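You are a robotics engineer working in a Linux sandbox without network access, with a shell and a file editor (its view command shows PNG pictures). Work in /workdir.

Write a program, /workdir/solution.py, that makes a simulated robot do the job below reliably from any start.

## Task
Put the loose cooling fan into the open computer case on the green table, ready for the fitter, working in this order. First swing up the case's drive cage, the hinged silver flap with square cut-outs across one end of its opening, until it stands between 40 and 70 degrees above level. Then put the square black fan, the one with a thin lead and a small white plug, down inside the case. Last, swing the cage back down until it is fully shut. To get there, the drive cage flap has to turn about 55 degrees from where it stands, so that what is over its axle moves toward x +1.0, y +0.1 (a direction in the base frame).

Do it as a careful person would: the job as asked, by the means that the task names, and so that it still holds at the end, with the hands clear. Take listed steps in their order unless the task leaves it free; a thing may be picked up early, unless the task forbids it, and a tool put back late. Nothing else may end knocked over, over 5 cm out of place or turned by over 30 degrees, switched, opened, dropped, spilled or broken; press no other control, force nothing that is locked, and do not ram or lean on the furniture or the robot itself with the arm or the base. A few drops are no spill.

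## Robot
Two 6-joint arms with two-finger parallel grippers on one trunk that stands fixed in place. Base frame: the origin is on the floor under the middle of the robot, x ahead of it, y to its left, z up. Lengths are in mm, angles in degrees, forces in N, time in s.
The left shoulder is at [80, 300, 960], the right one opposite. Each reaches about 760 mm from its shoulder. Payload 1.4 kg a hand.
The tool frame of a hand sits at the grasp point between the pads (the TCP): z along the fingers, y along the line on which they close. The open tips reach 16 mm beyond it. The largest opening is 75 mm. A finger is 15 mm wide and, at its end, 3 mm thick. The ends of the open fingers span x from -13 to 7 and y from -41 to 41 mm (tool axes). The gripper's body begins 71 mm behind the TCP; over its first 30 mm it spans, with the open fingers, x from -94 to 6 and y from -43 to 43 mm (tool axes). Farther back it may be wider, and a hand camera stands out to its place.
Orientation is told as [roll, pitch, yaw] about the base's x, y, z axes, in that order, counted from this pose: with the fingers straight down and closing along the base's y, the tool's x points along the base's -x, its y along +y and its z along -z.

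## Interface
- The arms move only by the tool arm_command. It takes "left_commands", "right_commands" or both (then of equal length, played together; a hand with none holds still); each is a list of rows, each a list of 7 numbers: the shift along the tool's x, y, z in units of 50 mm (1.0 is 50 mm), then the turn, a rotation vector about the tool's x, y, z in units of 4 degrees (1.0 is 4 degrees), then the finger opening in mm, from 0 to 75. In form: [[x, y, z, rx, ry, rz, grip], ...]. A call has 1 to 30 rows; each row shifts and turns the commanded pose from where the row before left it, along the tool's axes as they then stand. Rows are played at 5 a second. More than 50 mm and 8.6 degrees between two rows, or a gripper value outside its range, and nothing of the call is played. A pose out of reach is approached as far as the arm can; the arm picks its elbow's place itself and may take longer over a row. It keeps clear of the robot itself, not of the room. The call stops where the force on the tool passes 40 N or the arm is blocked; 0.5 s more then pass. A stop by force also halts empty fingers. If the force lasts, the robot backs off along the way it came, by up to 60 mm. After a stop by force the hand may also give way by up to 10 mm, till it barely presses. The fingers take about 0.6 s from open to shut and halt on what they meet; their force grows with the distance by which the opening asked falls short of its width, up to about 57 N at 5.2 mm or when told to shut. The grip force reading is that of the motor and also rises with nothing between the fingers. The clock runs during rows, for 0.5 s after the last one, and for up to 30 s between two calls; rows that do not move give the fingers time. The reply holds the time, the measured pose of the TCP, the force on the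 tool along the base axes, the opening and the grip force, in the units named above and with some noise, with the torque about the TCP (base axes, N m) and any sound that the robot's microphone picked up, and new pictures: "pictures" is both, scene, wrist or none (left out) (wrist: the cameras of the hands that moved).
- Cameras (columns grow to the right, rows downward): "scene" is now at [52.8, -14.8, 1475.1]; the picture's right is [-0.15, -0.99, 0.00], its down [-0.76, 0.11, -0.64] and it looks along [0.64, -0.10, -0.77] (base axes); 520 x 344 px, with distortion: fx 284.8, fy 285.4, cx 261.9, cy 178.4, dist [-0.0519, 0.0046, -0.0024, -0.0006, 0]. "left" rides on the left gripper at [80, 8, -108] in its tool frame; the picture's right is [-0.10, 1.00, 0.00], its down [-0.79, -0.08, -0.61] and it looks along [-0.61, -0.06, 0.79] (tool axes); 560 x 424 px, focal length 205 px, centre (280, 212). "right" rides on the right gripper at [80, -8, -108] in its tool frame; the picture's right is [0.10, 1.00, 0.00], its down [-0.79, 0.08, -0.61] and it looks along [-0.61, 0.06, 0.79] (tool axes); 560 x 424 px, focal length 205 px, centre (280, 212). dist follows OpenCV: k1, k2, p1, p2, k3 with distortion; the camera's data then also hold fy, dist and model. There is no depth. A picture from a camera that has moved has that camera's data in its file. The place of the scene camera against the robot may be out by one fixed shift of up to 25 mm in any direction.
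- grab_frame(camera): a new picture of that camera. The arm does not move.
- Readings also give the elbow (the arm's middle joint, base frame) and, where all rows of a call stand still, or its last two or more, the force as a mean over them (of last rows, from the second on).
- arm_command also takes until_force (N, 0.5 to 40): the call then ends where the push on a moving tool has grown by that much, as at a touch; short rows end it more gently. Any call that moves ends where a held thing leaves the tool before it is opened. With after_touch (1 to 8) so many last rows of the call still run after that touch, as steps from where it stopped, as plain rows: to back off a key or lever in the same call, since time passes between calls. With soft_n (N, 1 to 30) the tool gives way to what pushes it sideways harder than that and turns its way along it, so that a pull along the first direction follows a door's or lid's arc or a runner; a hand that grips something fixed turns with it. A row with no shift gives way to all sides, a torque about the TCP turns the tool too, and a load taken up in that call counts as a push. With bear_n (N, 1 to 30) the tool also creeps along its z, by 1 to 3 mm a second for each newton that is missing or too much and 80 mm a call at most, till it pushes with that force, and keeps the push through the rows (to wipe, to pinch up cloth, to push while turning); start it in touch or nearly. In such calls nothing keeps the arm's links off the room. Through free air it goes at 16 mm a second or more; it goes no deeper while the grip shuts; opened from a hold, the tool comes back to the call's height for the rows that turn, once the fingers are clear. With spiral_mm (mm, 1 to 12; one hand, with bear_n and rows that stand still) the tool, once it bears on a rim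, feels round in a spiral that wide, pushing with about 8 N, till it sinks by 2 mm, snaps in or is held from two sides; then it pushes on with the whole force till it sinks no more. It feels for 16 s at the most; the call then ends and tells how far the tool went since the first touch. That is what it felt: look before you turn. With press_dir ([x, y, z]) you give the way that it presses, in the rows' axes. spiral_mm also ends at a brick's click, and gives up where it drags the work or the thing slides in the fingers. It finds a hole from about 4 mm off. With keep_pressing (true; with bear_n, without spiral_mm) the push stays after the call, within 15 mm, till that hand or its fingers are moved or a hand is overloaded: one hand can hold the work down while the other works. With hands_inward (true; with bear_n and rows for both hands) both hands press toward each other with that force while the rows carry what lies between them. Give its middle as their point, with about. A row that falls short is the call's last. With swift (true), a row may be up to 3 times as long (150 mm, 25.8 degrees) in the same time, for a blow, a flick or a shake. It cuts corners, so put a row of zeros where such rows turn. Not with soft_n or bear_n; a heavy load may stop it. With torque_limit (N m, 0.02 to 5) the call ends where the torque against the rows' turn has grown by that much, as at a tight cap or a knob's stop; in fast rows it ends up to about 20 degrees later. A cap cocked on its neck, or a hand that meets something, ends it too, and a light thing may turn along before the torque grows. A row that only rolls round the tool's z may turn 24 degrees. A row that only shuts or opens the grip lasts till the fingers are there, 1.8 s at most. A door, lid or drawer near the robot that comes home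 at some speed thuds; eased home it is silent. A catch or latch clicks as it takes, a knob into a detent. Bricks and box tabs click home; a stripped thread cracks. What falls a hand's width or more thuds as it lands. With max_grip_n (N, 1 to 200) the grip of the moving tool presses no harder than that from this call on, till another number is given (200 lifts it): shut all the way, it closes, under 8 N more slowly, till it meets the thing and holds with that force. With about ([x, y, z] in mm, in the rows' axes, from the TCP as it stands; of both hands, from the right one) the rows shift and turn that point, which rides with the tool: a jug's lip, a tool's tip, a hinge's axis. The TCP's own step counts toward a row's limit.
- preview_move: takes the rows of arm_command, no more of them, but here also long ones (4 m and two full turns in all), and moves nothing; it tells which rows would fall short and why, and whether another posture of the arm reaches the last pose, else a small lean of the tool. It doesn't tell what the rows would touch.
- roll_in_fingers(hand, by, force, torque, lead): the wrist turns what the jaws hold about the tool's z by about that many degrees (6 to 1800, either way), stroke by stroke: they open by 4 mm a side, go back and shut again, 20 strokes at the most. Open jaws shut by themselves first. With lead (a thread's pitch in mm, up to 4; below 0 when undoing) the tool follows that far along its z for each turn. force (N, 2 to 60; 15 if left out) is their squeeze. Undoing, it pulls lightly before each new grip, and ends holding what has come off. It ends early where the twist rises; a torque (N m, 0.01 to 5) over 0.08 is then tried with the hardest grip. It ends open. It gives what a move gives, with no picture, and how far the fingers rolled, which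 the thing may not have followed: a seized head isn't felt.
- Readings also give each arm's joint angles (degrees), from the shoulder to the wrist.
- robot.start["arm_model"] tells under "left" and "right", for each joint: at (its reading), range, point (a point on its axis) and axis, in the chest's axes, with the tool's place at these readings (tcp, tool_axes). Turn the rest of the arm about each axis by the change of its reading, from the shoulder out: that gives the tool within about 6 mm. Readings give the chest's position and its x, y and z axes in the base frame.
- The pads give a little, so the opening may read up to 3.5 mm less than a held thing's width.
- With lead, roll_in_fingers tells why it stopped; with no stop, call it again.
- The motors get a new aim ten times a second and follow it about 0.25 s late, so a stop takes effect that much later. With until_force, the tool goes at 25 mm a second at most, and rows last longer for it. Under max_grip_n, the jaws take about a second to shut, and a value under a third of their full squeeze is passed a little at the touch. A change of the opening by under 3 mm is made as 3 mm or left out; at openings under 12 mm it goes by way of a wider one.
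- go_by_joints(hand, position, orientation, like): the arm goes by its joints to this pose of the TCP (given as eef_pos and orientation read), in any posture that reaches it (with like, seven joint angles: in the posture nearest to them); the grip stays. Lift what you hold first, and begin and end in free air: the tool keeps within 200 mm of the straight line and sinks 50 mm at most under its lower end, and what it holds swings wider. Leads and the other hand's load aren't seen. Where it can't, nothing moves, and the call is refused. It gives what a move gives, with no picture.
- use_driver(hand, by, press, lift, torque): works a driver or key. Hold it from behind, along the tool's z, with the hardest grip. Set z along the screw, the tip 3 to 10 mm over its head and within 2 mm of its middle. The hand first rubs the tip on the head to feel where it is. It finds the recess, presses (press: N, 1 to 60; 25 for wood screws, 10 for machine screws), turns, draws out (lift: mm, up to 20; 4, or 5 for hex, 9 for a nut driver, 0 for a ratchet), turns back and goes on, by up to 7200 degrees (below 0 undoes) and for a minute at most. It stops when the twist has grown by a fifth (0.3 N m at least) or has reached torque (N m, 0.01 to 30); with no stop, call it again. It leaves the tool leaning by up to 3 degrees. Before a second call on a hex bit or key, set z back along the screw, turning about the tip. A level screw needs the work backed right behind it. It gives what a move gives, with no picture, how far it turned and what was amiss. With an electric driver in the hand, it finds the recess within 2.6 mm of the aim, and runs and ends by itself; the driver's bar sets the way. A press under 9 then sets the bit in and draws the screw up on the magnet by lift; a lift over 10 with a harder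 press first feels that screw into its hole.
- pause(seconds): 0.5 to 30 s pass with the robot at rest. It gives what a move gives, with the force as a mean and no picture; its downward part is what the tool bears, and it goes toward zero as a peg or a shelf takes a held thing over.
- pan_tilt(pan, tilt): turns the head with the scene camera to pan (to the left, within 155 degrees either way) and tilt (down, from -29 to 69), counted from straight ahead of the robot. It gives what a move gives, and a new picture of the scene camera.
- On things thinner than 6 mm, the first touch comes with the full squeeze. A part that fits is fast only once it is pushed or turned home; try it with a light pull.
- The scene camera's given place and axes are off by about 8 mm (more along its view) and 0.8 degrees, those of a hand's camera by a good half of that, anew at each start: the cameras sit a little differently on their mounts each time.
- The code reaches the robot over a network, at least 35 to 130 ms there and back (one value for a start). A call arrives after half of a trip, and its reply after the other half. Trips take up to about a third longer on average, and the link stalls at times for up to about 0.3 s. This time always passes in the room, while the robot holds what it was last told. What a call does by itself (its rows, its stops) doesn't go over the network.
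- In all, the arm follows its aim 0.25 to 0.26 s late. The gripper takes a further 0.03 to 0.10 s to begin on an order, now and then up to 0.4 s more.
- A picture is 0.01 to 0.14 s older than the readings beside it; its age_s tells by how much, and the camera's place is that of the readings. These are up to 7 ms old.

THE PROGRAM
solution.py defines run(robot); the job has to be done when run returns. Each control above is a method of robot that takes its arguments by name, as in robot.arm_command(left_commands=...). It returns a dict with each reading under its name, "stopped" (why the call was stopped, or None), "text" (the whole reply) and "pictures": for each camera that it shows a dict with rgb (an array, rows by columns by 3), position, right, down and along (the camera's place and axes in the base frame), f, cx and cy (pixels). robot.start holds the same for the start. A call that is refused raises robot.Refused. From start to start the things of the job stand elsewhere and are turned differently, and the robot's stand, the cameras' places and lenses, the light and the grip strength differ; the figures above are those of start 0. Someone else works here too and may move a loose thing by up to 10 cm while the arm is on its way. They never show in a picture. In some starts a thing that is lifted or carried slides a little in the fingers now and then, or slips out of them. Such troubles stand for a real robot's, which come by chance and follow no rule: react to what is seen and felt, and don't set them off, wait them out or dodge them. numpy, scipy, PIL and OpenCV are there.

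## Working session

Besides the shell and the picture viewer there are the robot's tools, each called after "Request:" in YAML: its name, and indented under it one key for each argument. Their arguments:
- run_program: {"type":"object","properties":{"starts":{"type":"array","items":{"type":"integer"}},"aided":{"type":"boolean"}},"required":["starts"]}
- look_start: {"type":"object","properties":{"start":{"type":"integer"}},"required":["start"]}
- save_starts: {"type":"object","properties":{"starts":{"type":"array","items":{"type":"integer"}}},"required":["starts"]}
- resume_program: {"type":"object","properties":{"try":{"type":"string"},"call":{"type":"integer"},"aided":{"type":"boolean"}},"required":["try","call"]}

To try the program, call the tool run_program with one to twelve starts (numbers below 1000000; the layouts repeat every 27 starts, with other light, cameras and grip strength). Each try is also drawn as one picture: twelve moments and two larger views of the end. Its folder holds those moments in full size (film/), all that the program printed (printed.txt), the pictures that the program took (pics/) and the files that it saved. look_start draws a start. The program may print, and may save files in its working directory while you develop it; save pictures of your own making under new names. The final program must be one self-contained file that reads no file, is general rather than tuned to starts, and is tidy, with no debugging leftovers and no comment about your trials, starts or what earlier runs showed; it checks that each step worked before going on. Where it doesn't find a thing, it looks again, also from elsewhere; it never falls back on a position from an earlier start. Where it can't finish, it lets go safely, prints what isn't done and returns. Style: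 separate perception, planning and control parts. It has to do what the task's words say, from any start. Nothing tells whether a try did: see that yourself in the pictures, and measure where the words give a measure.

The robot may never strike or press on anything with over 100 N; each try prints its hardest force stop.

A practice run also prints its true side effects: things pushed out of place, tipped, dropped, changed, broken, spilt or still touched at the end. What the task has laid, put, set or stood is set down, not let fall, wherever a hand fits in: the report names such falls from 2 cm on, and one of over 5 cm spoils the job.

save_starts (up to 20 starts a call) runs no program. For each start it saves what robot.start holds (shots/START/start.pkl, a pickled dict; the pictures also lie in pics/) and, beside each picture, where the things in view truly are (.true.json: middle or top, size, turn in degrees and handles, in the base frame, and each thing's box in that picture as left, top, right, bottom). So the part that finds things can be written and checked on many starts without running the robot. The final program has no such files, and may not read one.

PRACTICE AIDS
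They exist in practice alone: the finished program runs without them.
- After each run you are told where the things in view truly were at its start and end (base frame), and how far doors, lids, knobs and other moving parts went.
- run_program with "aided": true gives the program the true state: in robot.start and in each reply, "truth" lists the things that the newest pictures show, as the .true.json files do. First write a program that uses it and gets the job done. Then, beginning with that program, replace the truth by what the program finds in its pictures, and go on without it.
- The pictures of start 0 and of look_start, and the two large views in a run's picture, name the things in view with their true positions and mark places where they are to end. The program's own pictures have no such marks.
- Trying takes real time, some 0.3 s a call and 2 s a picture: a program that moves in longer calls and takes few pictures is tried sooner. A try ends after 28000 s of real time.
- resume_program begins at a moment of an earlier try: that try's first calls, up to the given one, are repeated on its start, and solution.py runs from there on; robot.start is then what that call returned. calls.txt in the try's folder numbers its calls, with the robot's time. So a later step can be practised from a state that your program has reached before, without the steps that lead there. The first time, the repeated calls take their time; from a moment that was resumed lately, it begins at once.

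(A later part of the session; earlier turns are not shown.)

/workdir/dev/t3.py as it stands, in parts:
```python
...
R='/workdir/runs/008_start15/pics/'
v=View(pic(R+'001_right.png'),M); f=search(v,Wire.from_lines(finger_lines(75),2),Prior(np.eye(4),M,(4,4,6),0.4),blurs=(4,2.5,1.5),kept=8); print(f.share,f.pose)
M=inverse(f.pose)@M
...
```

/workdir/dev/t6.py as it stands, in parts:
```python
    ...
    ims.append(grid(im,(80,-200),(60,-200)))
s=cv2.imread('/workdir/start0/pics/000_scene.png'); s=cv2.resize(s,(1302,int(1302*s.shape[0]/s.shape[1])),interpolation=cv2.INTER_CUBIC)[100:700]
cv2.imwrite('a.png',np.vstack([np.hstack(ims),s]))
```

View /workdir/runs/062_start152/film.png

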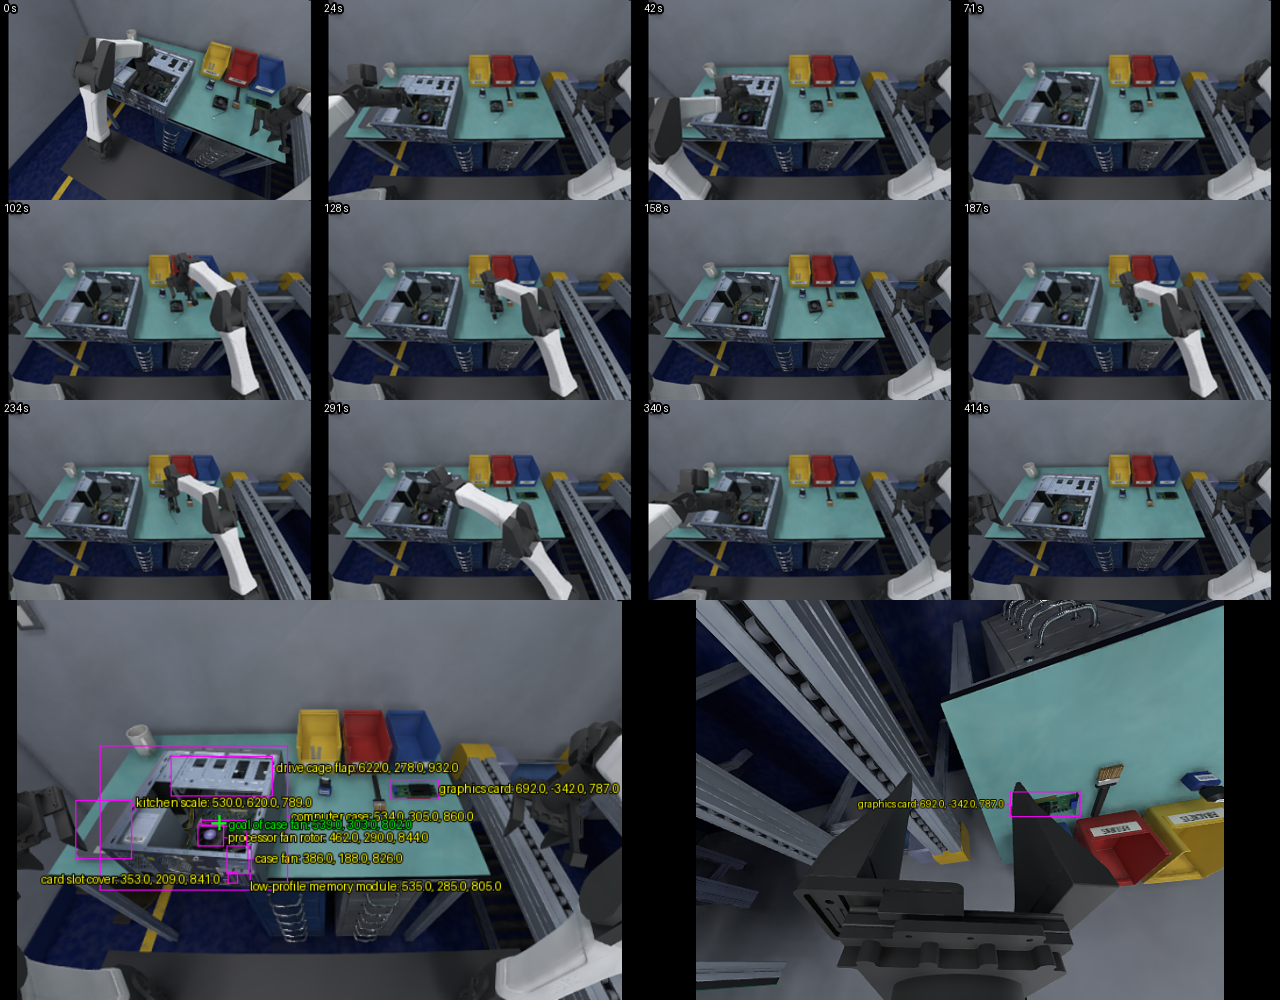

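Request:
run_program:
  starts: [154,155,156,157,158,159,160,161,162,163,164,168]

```text
start 154: the program ran to its end; ended at 347 s after 172 calls; force stops 0; side effects: none; picture: runs/063_start154/film.png
truly, at the start (base frame, mm): drive cage flap middle [766.0, 123.0, 932.0], turned to -0.0 degrees (shut 0.0, open 95.0); case fan middle [600.0, -161.0, 792.0], turned 49.0 degrees; computer case middle [676.0, 145.0, 860.0], turned -91.0 degrees; power supply fan rotor middle [512.0, 269.0, 883.0], turned to 0.0 degrees (shut 0.0, open 360.0); fan plug middle [570.0, -254.0, 783.0], turned -180.0 degrees; fan lead middle [594.0, -227.0, 799.0]; fan rotor middle [600.0, -161.0, 794.0], turned to -0.0 degrees (shut 0.0, open 360.0); card slot cover middle [501.0, 37.0, 841.0], turned -91.0 degrees; processor fan rotor middle [605.0, 125.0, 844.0], turned to -0.0 degrees (shut 0.0, open 360.0); kitchen scale middle [630.0, 470.0, 789.0], turned -90.0 degrees; dust brush middle [777.0, -360.0, 786.0], turned -180.0 degrees; pass stamp middle [780.0, -180.0, 815.0], turned -100.0 degrees; low-profile memory module middle [678.0, 125.0, 805.0], turned -91.0 degrees; top grey drawer cabinet drawer middle [628.0, -380.0, 537.0], slid to 0.0 (shut 0.0, open 315.0)
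truly, at the end (base frame, mm): drive cage flap middle [766.0, 123.0, 932.0], turned to -0.0 degrees (shut 0.0, open 95.0); case fan middle [570.0, 67.0, 838.0], turned -5.0 degrees; computer case middle [676.0, 145.0, 860.0], turned -91.0 degrees; power supply fan rotor middle [512.0, 269.0, 883.0], turned to 0.0 degrees (shut 0.0, open 360.0); kitchen scale middle [630.0, 470.0, 789.0], turned -90.0 degrees
truly, parts that move: drive cage flap turns from 0 (shut) to 95 (open) degrees: -0 at the start, -0 to 56.2 on the way, -0 at the end; power supply fan rotor turns from 0 (shut) to 360 (open) degrees: 0 at the start, 0 to 0 on the way, 0 at the end; fan rotor turns from 0 (shut) to 360 (open) degrees: -0 at the start, -1.7 to 9.2 on the way, 4.2 at the end; processor fan rotor turns from 0 (shut) to 360 (open) degrees: -0 at the start, -0 to -0 on the way, 0 at the end; top grey drawer cabinet drawer slides from 0 (shut) to 315 (open) mm: 0 at the start, 0 to 0 on the way, 0 at the end; top blue drawer cabinet drawer slides from 0 (shut) to 315 (open) mm: 0 at the start, 0 to 0 on the way, 0 at the end; second blue drawer cabinet drawer slides from 0 (shut) to 315 (open) mm: 0 at the start, 0 to 0 on the way, 0 at the end

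start 155: the program ran to its end; ended at 376 s after 204 calls; force stops 0; side effects: none; picture: runs/063_start155/film.png
truly, at the start (base frame, mm): drive cage flap middle [775.0, 61.0, 932.0], turned to -0.0 degrees (shut 0.0, open 95.0); case fan middle [681.0, -243.0, 792.0], turned -39.0 degrees; computer case middle [685.0, 81.0, 860.0], turned -90.0 degrees; power supply fan rotor middle [519.0, 203.0, 883.0], turned to 0.0 degrees (shut 0.0, open 360.0); kitchen scale tare button middle [544.0, 365.0, 799.0], slid to -0.0 (shut 0.0, open 2.0); fan plug middle [570.0, -304.0, 783.0], turned -180.0 degrees; fan lead middle [592.0, -258.0, 787.0]; kitchen scale middle [630.0, 420.0, 789.0], turned -90.0 degrees; card slot cover middle [512.0, -28.0, 841.0], turned -90.0 degrees; fan rotor middle [681.0, -243.0, 794.0], turned to 0.0 degrees (shut 0.0, open 360.0); processor fan rotor middle [614.0, 61.0, 844.0], turned to 0.0 degrees (shut 0.0, open 360.0); low-profile memory module middle [687.0, 61.0, 805.0], turned -90.0 degrees; dust brush middle [777.0, -410.0, 786.0], turned -180.0 degrees; pass stamp middle [780.0, -230.0, 815.0], turned -100.0 degrees; top grey drawer cabinet drawer middle [628.0, -430.0, 537.0], slid to 0.0 (shut 0.0, open 315.0)
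truly, at the end (base frame, mm): drive cage flap middle [775.0, 61.0, 932.0], turned to -0.0 degrees (shut 0.0, open 95.0); case fan middle [574.0, -54.0, 831.0], turned 90.0 degrees; computer case middle [685.0, 81.0, 860.0], turned -90.0 degrees; power supply fan rotor middle [519.0, 204.0, 883.0], turned to 0.0 degrees (shut 0.0, open 360.0); kitchen scale middle [630.0, 420.0, 789.0], turned -90.0 degrees
truly, parts that move: drive cage flap turns from 0 (shut) to 95 (open) degrees: -0 at the start, -0 to 55.4 on the way, -0 at the end; power supply fan rotor turns from 0 (shut) to 360 (open) degrees: 0 at the start, 0 to 0 on the way, 0 at the end; kitchen scale tare button slides from 0 (shut) to 2 (open) mm: -0 at the start, -0 to -0 on the way, -0 at the end; fan rotor turns from 0 (shut) to 360 (open) degrees: 0 at the start, -5.8 to 5.6 on the way, 4.6 at the end; processor fan rotor turns from 0 (shut) to 360 (open) degrees: 0 at the start, 0 to 0 on the way, 0 at the end; top grey drawer cabinet drawer slides from 0 (shut) to 315 (open) mm: 0 at the start, 0 to 0 on the way, 0 at the end; top blue drawer cabinet drawer slides from 0 (shut) to 315 (open) mm: 0 at the start, 0 to 0 on the way, 0 at the end; second blue drawer cabinet drawer slides from 0 (shut) to 315 (open) mm: 0 at the start, 0 to 0 on the way, 0 at the end

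start 156: the program ran to its end; ended at 408 s after 204 calls; force stops 0; side effects: none; picture: runs/063_start156/film.png
truly, at the start (base frame, mm): drive cage flap middle [738.0, 44.0, 932.0], turned to -0.0 degrees (shut 0.0, open 95.0); case fan middle [631.0, -270.0, 794.0], turned 178.0 degrees; computer case middle [649.0, 68.0, 860.0], turned -92.0 degrees; fan plug middle [570.0, -353.0, 783.0], turned -180.0 degrees; power supply fan rotor middle [488.0, 197.0, 883.0], turned to 0.0 degrees (shut 0.0, open 360.0); fan lead middle [603.0, -271.0, 783.0]; fan rotor middle [631.0, -270.0, 796.0], turned to -0.1 degrees (shut 0.0, open 360.0); kitchen scale tare button middle [544.0, 315.0, 799.0], slid to -0.0 (shut 0.0, open 2.0); card slot cover middle [471.0, -34.0, 841.0], turned -92.0 degrees; kitchen scale middle [630.0, 370.0, 789.0], turned -90.0 degrees; processor fan rotor middle [577.0, 50.0, 844.0], turned to -0.0 degrees (shut 0.0, open 360.0); pass stamp middle [780.0, -280.0, 815.0], turned -100.0 degrees; dust brush middle [777.0, -460.0, 786.0], turned -180.0 degrees; low-profile memory module middle [650.0, 48.0, 805.0], turned -92.0 degrees; top blue drawer cabinet drawer middle [628.0, -140.0, 537.0], slid to 0.0 (shut 0.0, open 315.0)
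truly, at the end (base frame, mm): drive cage flap middle [738.0, 44.0, 932.0], turned to -0.0 degrees (shut 0.0, open 95.0); case fan middle [530.0, -15.0, 841.0], turned 177.0 degrees; computer case middle [649.0, 68.0, 860.0], turned -92.0 degrees; power supply fan rotor middle [488.0, 197.0, 883.0], turned to 0.0 degrees (shut 0.0, open 360.0); kitchen scale tare button middle [544.0, 315.0, 799.0], slid to -0.0 (shut 0.0, open 2.0); kitchen scale middle [630.0, 370.0, 789.0], turned -90.0 degrees
truly, parts that move: drive cage flap turns from 0 (shut) to 95 (open) degrees: -0 at the start, -0 to 56.3 on the way, -0 at the end; power supply fan rotor turns from 0 (shut) to 360 (open) degrees: 0 at the start, 0 to 0 on the way, 0 at the end; fan rotor turns from 0 (shut) to 360 (open) degrees: -0.1 at the start, -24.5 to -0.1 on the way, -23.9 at the end; kitchen scale tare button slides from 0 (shut) to 2 (open) mm: -0 at the start, -0 to -0 on the way, -0 at the end; processor fan rotor turns from 0 (shut) to 360 (open) degrees: -0 at the start, -0 to -0 on the way, 0 at the end; top blue drawer cabinet drawer slides from 0 (shut) to 315 (open) mm: 0 at the start, 0 to 0 on the way, 0 at the end; top grey drawer cabinet drawer slides from 0 (shut) to 315 (open) mm: 0 at the start, 0 to 0 on the way, 0 at the end

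start 157: the program ran to its end; ended at 357 s after 175 calls; force stops 0; side effects: none; picture: runs/063_start157/film.png
truly, at the start (base frame, mm): drive cage flap middle [759.0, 53.0, 932.0], turned to -0.0 degrees (shut 0.0, open 95.0); case fan middle [526.0, -285.0, 792.0], turned 95.0 degrees; computer case middle [668.0, 71.0, 860.0], turned -89.0 degrees; fan rotor middle [526.0, -285.0, 794.0], turned to -0.0 degrees (shut 0.0, open 360.0); fan plug middle [570.0, -354.0, 783.0], turned 180.0 degrees; power supply fan rotor middle [499.0, 189.0, 883.0], turned to 0.0 degrees (shut 0.0, open 360.0); fan lead middle [605.0, -306.0, 782.0]; kitchen scale tare button middle [544.0, 315.0, 799.0], slid to -0.0 (shut 0.0, open 2.0); card slot cover middle [497.0, -42.0, 841.0], turned -89.0 degrees; kitchen scale middle [630.0, 370.0, 789.0], turned -90.0 degrees; processor fan rotor middle [597.0, 49.0, 844.0], turned to -0.0 degrees (shut 0.0, open 360.0); pass stamp middle [780.0, -280.0, 815.0], turned -100.0 degrees; dust brush middle [777.0, -460.0, 786.0], turned -180.0 degrees; top blue drawer cabinet drawer middle [628.0, -140.0, 537.0], slid to 0.0 (shut 0.0, open 315.0); low-profile memory module middle [670.0, 51.0, 805.0], turned -89.0 degrees
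truly, at the end (base frame, mm): drive cage flap middle [759.0, 53.0, 932.0], turned to -0.0 degrees (shut 0.0, open 95.0); case fan middle [559.0, -72.0, 830.0], turned -92.0 degrees; computer case middle [668.0, 71.0, 860.0], turned -89.0 degrees; power supply fan rotor middle [499.0, 189.0, 883.0], turned to 0.0 degrees (shut 0.0, open 360.0); kitchen scale tare button middle [544.0, 315.0, 799.0], slid to -0.0 (shut 0.0, open 2.0); kitchen scale middle [630.0, 370.0, 789.0], turned -90.0 degrees
truly, parts that move: drive cage flap turns from 0 (shut) to 95 (open) degrees: -0 at the start, -0 to 60.2 on the way, -0 at the end; fan rotor turns from 0 (shut) to 360 (open) degrees: -0 at the start, -16.3 to 105.5 on the way, 98.5 at the end; power supply fan rotor turns from 0 (shut) to 360 (open) degrees: 0 at the start, 0 to 0 on the way, 0 at the end; kitchen scale tare button slides from 0 (shut) to 2 (open) mm: -0 at the start, -0 to -0 on the way, -0 at the end; processor fan rotor turns from 0 (shut) to 360 (open) degrees: -0 at the start, -0 to -0 on the way, -0 at the end; top blue drawer cabinet drawer slides from 0 (shut) to 315 (open) mm: 0 at the start, 0 to 0 on the way, 0 at the end; top grey drawer cabinet drawer slides from 0 (shut) to 315 (open) mm: 0 at the start, 0 to 0 on the way, 0 at the end; second blue drawer cabinet drawer slides from 0 (shut) to 315 (open) mm: 0 at the start, 0 to 0 on the way, 0 at the end

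start 158: the program ran to its end; ended at 365 s after 170 calls; force stops 0; side effects: none; picture: runs/063_start158/film.png
truly, at the start (base frame, mm): drive cage flap middle [757.0, 94.0, 932.0], turned to -0.0 degrees (shut 0.0, open 95.0); case fan middle [677.0, -320.0, 792.0], turned -159.0 degrees; computer case middle [667.0, 115.0, 860.0], turned -90.0 degrees; fan plug middle [570.0, -304.0, 783.0], turned 180.0 degrees; power supply fan rotor middle [501.0, 237.0, 883.0], turned to 0.0 degrees (shut 0.0, open 360.0); fan lead middle [623.0, -242.0, 781.0]; kitchen scale tare button middle [544.0, 365.0, 799.0], slid to -0.0 (shut 0.0, open 2.0); fan rotor middle [677.0, -320.0, 794.0], turned to -0.0 degrees (shut 0.0, open 360.0); card slot cover middle [493.0, 6.0, 841.0], turned -90.0 degrees; processor fan rotor middle [596.0, 94.0, 844.0], turned to -0.0 degrees (shut 0.0, open 360.0); kitchen scale middle [630.0, 420.0, 789.0], turned -90.0 degrees; dust brush middle [777.0, -410.0, 786.0], turned -180.0 degrees; pass stamp middle [780.0, -230.0, 815.0], turned -100.0 degrees; low-profile memory module middle [669.0, 95.0, 805.0], turned -90.0 degrees; top grey drawer cabinet drawer middle [628.0, -430.0, 537.0], slid to 0.0 (shut 0.0, open 315.0)
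truly, at the end (base frame, mm): drive cage flap middle [757.0, 94.0, 932.0], turned to -0.0 degrees (shut 0.0, open 95.0); case fan middle [562.0, -23.0, 830.0], turned -177.0 degrees; computer case middle [667.0, 115.0, 860.0], turned -90.0 degrees; power supply fan rotor middle [501.0, 237.0, 883.0], turned to 0.0 degrees (shut 0.0, open 360.0); kitchen scale middle [630.0, 420.0, 789.0], turned -90.0 degrees
truly, parts that move: drive cage flap turns from 0 (shut) to 95 (open) degrees: -0 at the start, -0 to 53.8 on the way, -0 at the end; power supply fan rotor turns from 0 (shut) to 360 (open) degrees: 0 at the start, 0 to 0 on the way, 0 at the end; kitchen scale tare button slides from 0 (shut) to 2 (open) mm: -0 at the start, -0 to -0 on the way, -0 at the end; fan rotor turns from 0 (shut) to 360 (open) degrees: -0 at the start, -15.8 to 135.6 on the way, 91.1 at the end; processor fan rotor turns from 0 (shut) to 360 (open) degrees: -0 at the start, -0 to -0 on the way, 0 at the end; top grey drawer cabinet drawer slides from 0 (shut) to 315 (open) mm: 0 at the start, 0 to 0 on the way, 0 at the end; top blue drawer cabinet drawer slides from 0 (shut) to 315 (open) mm: 0 at the start, 0 to 0 on the way, 0 at the end; second blue drawer cabinet drawer slides from 0 (shut) to 315 (open) mm: 0 at the start, 0 to 0 on the way, 0 at the end

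start 159: the program ran to its end; ended at 423 s after 204 calls; force stops 0; side effects: none; picture: runs/063_start159/film.png
truly, at the start (base frame, mm): drive cage flap middle [770.0, 144.0, 932.0], turned to -0.0 degrees (shut 0.0, open 95.0); case fan middle [630.0, -125.0, 792.0], turned 68.0 degrees; computer case middle [681.0, 169.0, 860.0], turned -93.0 degrees; power supply fan rotor middle [521.0, 299.0, 883.0], turned to 0.0 degrees (shut 0.0, open 360.0); fan plug middle [620.0, -254.0, 782.0], turned 180.0 degrees; card slot cover middle [503.0, 68.0, 841.0], turned -93.0 degrees; processor fan rotor middle [609.0, 152.0, 844.0], turned to -0.0 degrees (shut 0.0, open 360.0); fan rotor middle [630.0, -125.0, 794.0], turned to -0.0 degrees (shut 0.0, open 360.0); fan lead middle [677.0, -204.0, 782.0]; low-profile memory module middle [682.0, 149.0, 805.0], turned -93.0 degrees; kitchen scale middle [680.0, 470.0, 789.0], turned -90.0 degrees; dust brush middle [827.0, -360.0, 786.0], turned -180.0 degrees
truly, at the end (base frame, mm): drive cage flap middle [770.0, 144.0, 932.0], turned to -0.0 degrees (shut 0.0, open 95.0); case fan middle [584.0, 93.0, 839.0], turned 87.0 degrees; computer case middle [681.0, 169.0, 860.0], turned -93.0 degrees; power supply fan rotor middle [521.0, 299.0, 883.0], turned to 0.0 degrees (shut 0.0, open 360.0)
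truly, parts that move: drive cage flap turns from 0 (shut) to 95 (open) degrees: -0 at the start, -0 to 55.6 on the way, -0 at the end; power supply fan rotor turns from 0 (shut) to 360 (open) degrees: 0 at the start, 0 to 0 on the way, 0 at the end; processor fan rotor turns from 0 (shut) to 360 (open) degrees: -0 at the start, -0 to -0 on the way, 0 at the end; fan rotor turns from 0 (shut) to 360 (open) degrees: -0 at the start, -24.2 to 4.6 on the way, -24.2 at the end; kitchen scale tare button slides from 0 (shut) to 2 (open) mm: -0 at the start, -0 to -0 on the way, -0 at the end; top blue drawer cabinet drawer slides from 0 (shut) to 315 (open) mm: 0 at the start, 0 to 0 on the way, 0 at the end; top grey drawer cabinet drawer slides from 0 (shut) to 315 (open) mm: 0 at the start, 0 to 0 on the way, 0 at the end; second blue drawer cabinet drawer slides from 0 (shut) to 315 (open) mm: 0 at the start, 0 to 0 on the way, 0 at the end

start 160: the program ran to its end; ended at 408 s after 203 calls; force stops 0; side effects: none; picture: runs/063_start160/film.png
truly, at the start (base frame, mm): drive cage flap middle [725.0, 61.0, 932.0], turned to -0.0 degrees (shut 0.0, open 95.0); case fan middle [539.0, -208.0, 792.0], turned 143.0 degrees; computer case middle [635.0, 82.0, 860.0], turned -90.0 degrees; fan plug middle [520.0, -304.0, 783.0], turned 180.0 degrees; power supply fan rotor middle [469.0, 204.0, 883.0], turned to 0.0 degrees (shut 0.0, open 360.0); fan rotor middle [539.0, -208.0, 794.0], turned to -0.0 degrees (shut 0.0, open 360.0); kitchen scale tare button middle [494.0, 365.0, 799.0], slid to -0.0 (shut 0.0, open 2.0); fan lead middle [582.0, -229.0, 781.0]; card slot cover middle [462.0, -28.0, 841.0], turned -90.0 degrees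; kitchen scale middle [580.0, 420.0, 789.0], turned -90.0 degrees; pass stamp middle [730.0, -230.0, 815.0], turned -100.0 degrees; dust brush middle [727.0, -410.0, 786.0], turned -180.0 degrees; processor fan rotor middle [564.0, 61.0, 844.0], turned to -0.0 degrees (shut 0.0, open 360.0); top grey drawer cabinet drawer middle [578.0, -430.0, 537.0], slid to 0.0 (shut 0.0, open 315.0); low-profile memory module middle [637.0, 62.0, 805.0], turned -90.0 degrees; graphics card middle [742.0, -542.0, 787.0], turned -180.0 degrees
truly, at the end (base frame, mm): drive cage flap middle [725.0, 61.0, 932.0], turned to -0.0 degrees (shut 0.0, open 95.0); case fan middle [501.0, -59.0, 824.0], turned -180.0 degrees; computer case middle [635.0, 82.0, 860.0], turned -90.0 degrees; power supply fan rotor middle [469.0, 204.0, 883.0], turned to 0.0 degrees (shut 0.0, open 360.0); kitchen scale middle [580.0, 420.0, 789.0], turned -90.0 degrees; dust brush middle [727.0, -410.0, 786.0], turned -180.0 degrees
truly, parts that move: drive cage flap turns from 0 (shut) to 95 (open) degrees: -0 at the start, -0 to 52.1 on the way, -0 at the end; power supply fan rotor turns from 0 (shut) to 360 (open) degrees: 0 at the start, 0 to 0 on the way, 0 at the end; fan rotor turns from 0 (shut) to 360 (open) degrees: -0 at the start, -36.5 to 60.3 on the way, 58 at the end; kitchen scale tare button slides from 0 (shut) to 2 (open) mm: -0 at the start, -0 to -0 on the way, -0 at the end; processor fan rotor turns from 0 (shut) to 360 (open) degrees: -0 at the start, -0 to -0 on the way, -0 at the end; top grey drawer cabinet drawer slides from 0 (shut) to 315 (open) mm: 0 at the start, 0 to 0 on the way, 0 at the end; top blue drawer cabinet drawer slides from 0 (shut) to 315 (open) mm: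 0 at the start, 0 to 0 on the way, 0 at the end; second blue drawer cabinet drawer slides from 0 (shut) to 315 (open) mm: 0 at the start, 0 to 0 on the way, 0 at the end

start 161: the program ran to its end; ended at 425 s after 211 calls; force stops 0; side effects: none; picture: runs/063_start161/film.png
truly, at the start (base frame, mm): drive cage flap middle [725.0, 111.0, 932.0], turned to -0.0 degrees (shut 0.0, open 95.0); case fan middle [589.0, -122.0, 792.0], turned 74.0 degrees; computer case middle [635.0, 132.0, 860.0], turned -90.0 degrees; fan plug middle [520.0, -254.0, 783.0], turned -180.0 degrees; power supply fan rotor middle [469.0, 254.0, 883.0], turned to 0.0 degrees (shut 0.0, open 360.0); fan lead middle [589.0, -199.0, 781.0]; fan rotor middle [589.0, -122.0, 794.0], turned to -0.0 degrees (shut 0.0, open 360.0); card slot cover middle [462.0, 22.0, 841.0], turned -90.0 degrees; processor fan rotor middle [564.0, 111.0, 844.0], turned to -0.0 degrees (shut 0.0, open 360.0); kitchen scale middle [580.0, 470.0, 789.0], turned -90.0 degrees; dust brush middle [727.0, -360.0, 786.0], turned -180.0 degrees; pass stamp middle [730.0, -180.0, 815.0], turned -100.0 degrees; low-profile memory module middle [637.0, 112.0, 805.0], turned -90.0 degrees; top grey drawer cabinet drawer middle [578.0, -380.0, 537.0], slid to 0.0 (shut 0.0, open 315.0); graphics card middle [742.0, -492.0, 787.0], turned -180.0 degrees
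truly, at the end (base frame, mm): drive cage flap middle [725.0, 111.0, 932.0], turned to -0.0 degrees (shut 0.0, open 95.0); case fan middle [526.0, 22.0, 844.0], turned -144.0 degrees; computer case middle [635.0, 132.0, 860.0], turned -90.0 degrees; power supply fan rotor middle [469.0, 254.0, 883.0], turned to 0.0 degrees (shut 0.0, open 360.0); kitchen scale middle [580.0, 470.0, 789.0], turned -90.0 degrees; dust brush middle [727.0, -360.0, 786.0], turned -180.0 degrees
truly, parts that move: drive cage flap turns from 0 (shut) to 95 (open) degrees: -0 at the start, -0 to 55.6 on the way, -0 at the end; power supply fan rotor turns from 0 (shut) to 360 (open) degrees: 0 at the start, 0 to 0 on the way, 0 at the end; fan rotor turns from 0 (shut) to 360 (open) degrees: -0 at the start, -106.2 to 21.2 on the way, -94.4 at the end; processor fan rotor turns from 0 (shut) to 360 (open) degrees: -0 at the start, -0 to -0 on the way, 0 at the end; top grey drawer cabinet drawer slides from 0 (shut) to 315 (open) mm: 0 at the start, 0 to 0 on the way, 0 at the end; kitchen scale tare button slides from 0 (shut) to 2 (open) mm: -0 at the start, -0 to -0 on the way, -0 at the end; top blue drawer cabinet drawer slides from 0 (shut) to 315 (open) mm: 0 at the start, 0 to 0 on the way, 0 at the end; second blue drawer cabinet drawer slides from 0 (shut) to 315 (open) mm: 0 at the start, 0 to 0 on the way, 0 at the end

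start 162: the program ran to its end; ended at 381 s after 186 calls; force stops 0; side effects: none; picture: runs/063_start162/film.png
truly, at the start (base frame, mm): drive cage flap middle [749.0, 35.0, 932.0], turned to -0.0 degrees (shut 0.0, open 95.0); case fan middle [552.0, -289.0, 792.0], turned 179.0 degrees; computer case middle [657.0, 42.0, 860.0], turned -82.0 degrees; kitchen scale tare button middle [544.0, 315.0, 799.0], slid to -0.0 (shut 0.0, open 2.0); fan rotor middle [552.0, -289.0, 794.0], turned to -1.8 degrees (shut 0.0, open 360.0); power supply fan rotor middle [475.0, 138.0, 883.0], turned to 0.0 degrees (shut 0.0, open 360.0); fan plug middle [569.0, -354.0, 783.0], turned 178.0 degrees; fan lead middle [591.0, -271.0, 794.0]; card slot cover middle [501.0, -92.0, 841.0], turned -82.0 degrees; kitchen scale middle [630.0, 370.0, 789.0], turned -90.0 degrees; processor fan rotor middle [590.0, 11.0, 844.0], turned to -0.0 degrees (shut 0.0, open 360.0); pass stamp middle [780.0, -280.0, 815.0], turned -100.0 degrees; low-profile memory module middle [662.0, 22.0, 805.0], turned -82.0 degrees; top blue drawer cabinet drawer middle [628.0, -140.0, 537.0], slid to 0.0 (shut 0.0, open 315.0)
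truly, at the end (base frame, mm): drive cage flap middle [749.0, 35.0, 932.0], turned to -0.0 degrees (shut 0.0, open 95.0); case fan middle [580.0, -53.0, 840.0], turned -172.0 degrees; computer case middle [657.0, 42.0, 860.0], turned -82.0 degrees; card slot cover middle [502.0, -92.0, 841.0], turned -82.0 degrees; power supply fan rotor middle [475.0, 138.0, 883.0], turned to 0.0 degrees (shut 0.0, open 360.0); kitchen scale middle [630.0, 370.0, 789.0], turned -90.0 degrees
truly, parts that move: drive cage flap turns from 0 (shut) to 95 (open) degrees: -0 at the start, -0 to 56.4 on the way, -0 at the end; kitchen scale tare button slides from 0 (shut) to 2 (open) mm: -0 at the start, -0 to -0 on the way, -0 at the end; fan rotor turns from 0 (shut) to 360 (open) degrees: -1.8 at the start, -25.2 to 30.5 on the way, 30.5 at the end; power supply fan rotor turns from 0 (shut) to 360 (open) degrees: 0 at the start, 0 to 0 on the way, 0 at the end; processor fan rotor turns from 0 (shut) to 360 (open) degrees: -0 at the start, -0 to -0 on the way, 0 at the end; top blue drawer cabinet drawer slides from 0 (shut) to 315 (open) mm: 0 at the start, 0 to 0 on the way, 0 at the end; top grey drawer cabinet drawer slides from 0 (shut) to 315 (open) mm: 0 at the start, 0 to 0 on the way, 0 at the end; second blue drawer cabinet drawer slides from 0 (shut) to 315 (open) mm: 0 at the start, 0 to 0 on the way, 0 at the end

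start 163: the program ran to its end; ended at 344 s after 172 calls; force stops 0; side effects: none; picture: runs/063_start163/film.png
truly, at the start (base frame, mm): drive cage flap middle [747.0, 86.0, 932.0], turned to -0.0 degrees (shut 0.0, open 95.0); case fan middle [535.0, -217.0, 792.0], turned -17.0 degrees; computer case middle [656.0, 99.0, 860.0], turned -86.0 degrees; fan lead middle [528.0, -287.0, 781.0]; fan rotor middle [535.0, -217.0, 794.0], turned to -0.0 degrees (shut 0.0, open 360.0); power supply fan rotor middle [481.0, 209.0, 883.0], turned to 0.0 degrees (shut 0.0, open 360.0); fan plug middle [570.0, -303.0, 783.0], turned 180.0 degrees; kitchen scale tare button middle [544.0, 365.0, 799.0], slid to -0.0 (shut 0.0, open 2.0); card slot cover middle [491.0, -23.0, 841.0], turned -86.0 degrees; kitchen scale middle [630.0, 420.0, 789.0], turned -90.0 degrees; processor fan rotor middle [587.0, 73.0, 844.0], turned to -0.0 degrees (shut 0.0, open 360.0); dust brush middle [777.0, -410.0, 786.0], turned -180.0 degrees; pass stamp middle [780.0, -230.0, 815.0], turned -100.0 degrees; low-profile memory module middle [659.0, 79.0, 805.0], turned -86.0 degrees; top grey drawer cabinet drawer middle [628.0, -430.0, 537.0], slid to 0.0 (shut 0.0, open 315.0)
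truly, at the end (base frame, mm): drive cage flap middle [747.0, 86.0, 932.0], turned to -0.0 degrees (shut 0.0, open 95.0); case fan middle [540.0, -20.0, 843.0], turned 125.0 degrees; computer case middle [656.0, 99.0, 860.0], turned -86.0 degrees; power supply fan rotor middle [481.0, 209.0, 883.0], turned to 0.0 degrees (shut 0.0, open 360.0); kitchen scale middle [630.0, 420.0, 789.0], turned -90.0 degrees
truly, parts that move: drive cage flap turns from 0 (shut) to 95 (open) degrees: -0 at the start, -0 to 55.3 on the way, -0 at the end; fan rotor turns from 0 (shut) to 360 (open) degrees: -0 at the start, -15 to 10.5 on the way, -5.7 at the end; power supply fan rotor turns from 0 (shut) to 360 (open) degrees: 0 at the start, 0 to 0 on the way, 0 at the end; kitchen scale tare button slides from 0 (shut) to 2 (open) mm: -0 at the start, -0 to -0 on the way, -0 at the end; processor fan rotor turns from 0 (shut) to 360 (open) degrees: -0 at the start, -0 to -0 on the way, 0 at the end; top grey drawer cabinet drawer slides from 0 (shut) to 315 (open) mm: 0 at the start, 0 to 0 on the way, 0 at the end; top blue drawer cabinet drawer slides from 0 (shut) to 315 (open) mm: 0 at the start, 0 to 0 on the way, 0 at the end; second blue drawer cabinet drawer slides from 0 (shut) to 315 (open) mm: 0 at the start, 0 to 0 on the way, 0 at the end

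start 164: the program ran to its end; ended at 539 s after 221 calls; force stops 0; side effects: none; picture: runs/063_start164/film.png
truly, at the start (base frame, mm): drive cage flap middle [613.0, 296.0, 932.0], turned to -0.0 degrees (shut 0.0, open 95.0); case fan middle [564.0, -46.0, 792.0], turned -151.0 degrees; computer case middle [522.0, 309.0, 860.0], turned -85.0 degrees; processor fan rotor middle [453.0, 283.0, 844.0], turned to -0.0 degrees (shut 0.0, open 360.0); card slot cover middle [358.0, 186.0, 841.0], turned -85.0 degrees; low-profile memory module middle [525.0, 289.0, 805.0], turned -85.0 degrees; fan plug middle [470.0, -104.0, 783.0], turned -180.0 degrees; dust brush middle [677.0, -210.0, 786.0], turned -180.0 degrees; graphics card middle [692.0, -342.0, 787.0], turned -180.0 degrees; fan rotor middle [564.0, -46.0, 794.0], turned to -0.0 degrees (shut 0.0, open 360.0); fan lead middle [502.0, -14.0, 781.0]; top grey drawer cabinet drawer middle [528.0, -230.0, 537.0], slid to 0.0 (shut 0.0, open 315.0); pass stamp middle [680.0, -30.0, 815.0], turned -100.0 degrees; top blue drawer cabinet drawer middle [528.0, 110.0, 537.0], slid to 0.0 (shut 0.0, open 315.0)
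truly, at the end (base frame, mm): drive cage flap middle [613.0, 296.0, 932.0], turned to -0.0 degrees (shut 0.0, open 95.0); case fan middle [402.0, 185.0, 826.0], turned -98.0 degrees; computer case middle [522.0, 309.0, 860.0], turned -85.0 degrees; power supply fan rotor middle [347.0, 417.0, 883.0], turned to 0.0 degrees (shut 0.0, open 360.0); processor fan rotor middle [453.0, 283.0, 844.0], turned to 0.0 degrees (shut 0.0, open 360.0); card slot cover middle [358.0, 186.0, 841.0], turned -85.0 degrees; fan lead middle [365.0, 175.0, 831.0]; fan rotor middle [403.0, 185.0, 827.0], turned to 37.3 degrees (shut 0.0, open 360.0); low-profile memory module middle [526.0, 289.0, 805.0], turned -85.0 degrees; kitchen scale middle [530.0, 620.0, 789.0], turned -90.0 degrees; graphics card middle [692.0, -342.0, 787.0], turned -180.0 degrees
truly, parts that move: drive cage flap turns from 0 (shut) to 95 (open) degrees: -0 at the start, -0 to 56.8 on the way, -0 at the end; processor fan rotor turns from 0 (shut) to 360 (open) degrees: -0 at the start, -0 to -0 on the way, 0 at the end; fan rotor turns from 0 (shut) to 360 (open) degrees: -0 at the start, -15.5 to 57.9 on the way, 37.3 at the end; top grey drawer cabinet drawer slides from 0 (shut) to 315 (open) mm: 0 at the start, 0 to 0 on the way, 0 at the end; top blue drawer cabinet drawer slides from 0 (shut) to 315 (open) mm: 0 at the start, 0 to 0 on the way, 0 at the end; power supply fan rotor turns from 0 (shut) to 360 (open) degrees: 0 at the start, 0 to 0 on the way, 0 at the end; kitchen scale tare button slides from 0 (shut) to 2 (open) mm: -0 at the start, -0 to -0 on the way, -0 at the end

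start 168: the program ran to its end; ended at 357 s after 179 calls; force stops 0; side effects: none; picture: runs/063_start168/film.png
truly, at the start (base frame, mm): drive cage flap middle [637.0, 272.0, 932.0], turned to -0.0 degrees (shut 0.0, open 95.0); case fan middle [579.0, 2.0, 794.0], turned 121.0 degrees; computer case middle [550.0, 303.0, 860.0], turned -97.0 degrees; processor fan rotor middle [477.0, 291.0, 844.0], turned to -0.0 degrees (shut 0.0, open 360.0); card slot cover middle [365.0, 216.0, 841.0], turned -97.0 degrees; power supply fan rotor middle [400.0, 444.0, 883.0], turned to 0.0 degrees (shut 0.0, open 360.0); low-profile memory module middle [550.0, 283.0, 805.0], turned -97.0 degrees; fan plug middle [470.0, -104.0, 782.0], turned 180.0 degrees; dust brush middle [677.0, -210.0, 786.0], turned -180.0 degrees; graphics card middle [692.0, -342.0, 787.0], turned -180.0 degrees; fan lead middle [554.0, -45.0, 782.0]; fan rotor middle [579.0, 2.0, 796.0], turned to 0.0 degrees (shut 0.0, open 360.0); top grey drawer cabinet drawer middle [528.0, -230.0, 537.0], slid to 0.0 (shut 0.0, open 315.0); pass stamp middle [680.0, -30.0, 815.0], turned -100.0 degrees; top blue drawer cabinet drawer middle [528.0, 110.0, 537.0], slid to 0.0 (shut 0.0, open 315.0)
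truly, at the end (base frame, mm): drive cage flap middle [637.0, 272.0, 932.0], turned to -0.0 degrees (shut 0.0, open 95.0); case fan middle [428.0, 192.0, 845.0], turned -11.0 degrees; computer case middle [550.0, 303.0, 860.0], turned -97.0 degrees; card slot cover middle [365.0, 216.0, 841.0], turned -97.0 degrees; processor fan rotor middle [477.0, 291.0, 844.0], turned to -0.0 degrees (shut 0.0, open 360.0); fan rotor middle [426.0, 192.0, 844.0], turned to 6.0 degrees (shut 0.0, open 360.0); kitchen scale middle [530.0, 620.0, 789.0], turned -90.0 degrees; fan lead middle [483.0, 215.0, 842.0]; graphics card middle [692.0, -342.0, 787.0], turned -180.0 degrees; low-profile memory module middle [550.0, 283.0, 805.0], turned -97.0 degrees; dust brush middle [677.0, -210.0, 786.0], turned -180.0 degrees
truly, parts that move: drive cage flap turns from 0 (shut) to 95 (open) degrees: -0 at the start, -0 to 56.3 on the way, -0 at the end; processor fan rotor turns from 0 (shut) to 360 (open) degrees: -0 at the start, -0 to -0 on the way, -0 at the end; power supply fan rotor turns from 0 (shut) to 360 (open) degrees: 0 at the start, 0 to 0 on the way, 0 at the end; fan rotor turns from 0 (shut) to 360 (open) degrees: 0 at the start, 0 to 16.5 on the way, 6 at the end; top grey drawer cabinet drawer slides from 0 (shut) to 315 (open) mm: 0 at the start, 0 to 0 on the way, 0 at the end; top blue drawer cabinet drawer slides from 0 (shut) to 315 (open) mm: 0 at the start, 0 to 0 on the way, 0 at the end; kitchen scale tare button slides from 0 (shut) to 2 (open) mm: -0 at the start, -0 to -0 on the way, -0 at the end
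```

```bash
cd /workdir; for d in runs/063_start*; do echo "$d: printed=[$(cat $d/printed.txt | head -c 300)]"; ls $d/pics | grep png | sed 's/^[0-9]*//; s/_left.png/L/; s/_right.png/R/; s/_scene.png/S/' | tr '\n' ' '; echo; done
```

```text
runs/063_start154: printed=[]
L R S L R S L L L R S R R R R R R R R L L L 
runs/063_start155: printed=[]
L R S L R S L L L L L R S R R R R R R R R L L L 
runs/063_start156: printed=[]
L R S L R R S L L L R S R R R S R R R R R R R R L L L 
runs/063_start157: printed=[]
L R S L L R R S L L L R S R R R R R R R R L L L 
runs/063_start158: printed=[]
L R S L L R S L L L R S R R R R R R R R L L L 
runs/063_start159: printed=[]
L R S L L R S L L L R S R R R S R R R R R R R R L L L 
runs/063_start160: printed=[]
L R S L R R S L L L R S R R R S R R R R R R R R L L L 
runs/063_start161: printed=[]
L R S L L R S L S L L L R S R R R S R R R R R R R R L L L 
runs/063_start162: printed=[]
L R S L L R R S L L L R S R R R R R R R R L L L 
runs/063_start163: printed=[]
L R S L R S L L L R S R R R R R R R R L L L 
runs/063_start164: printed=[]
L R S L L R S L L L R S R R R R L S R R L S R R R R R R L L L 
runs/063_start168: printed=[]
L R S L L R S L L L R S R R R R R R R R L L L 
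```

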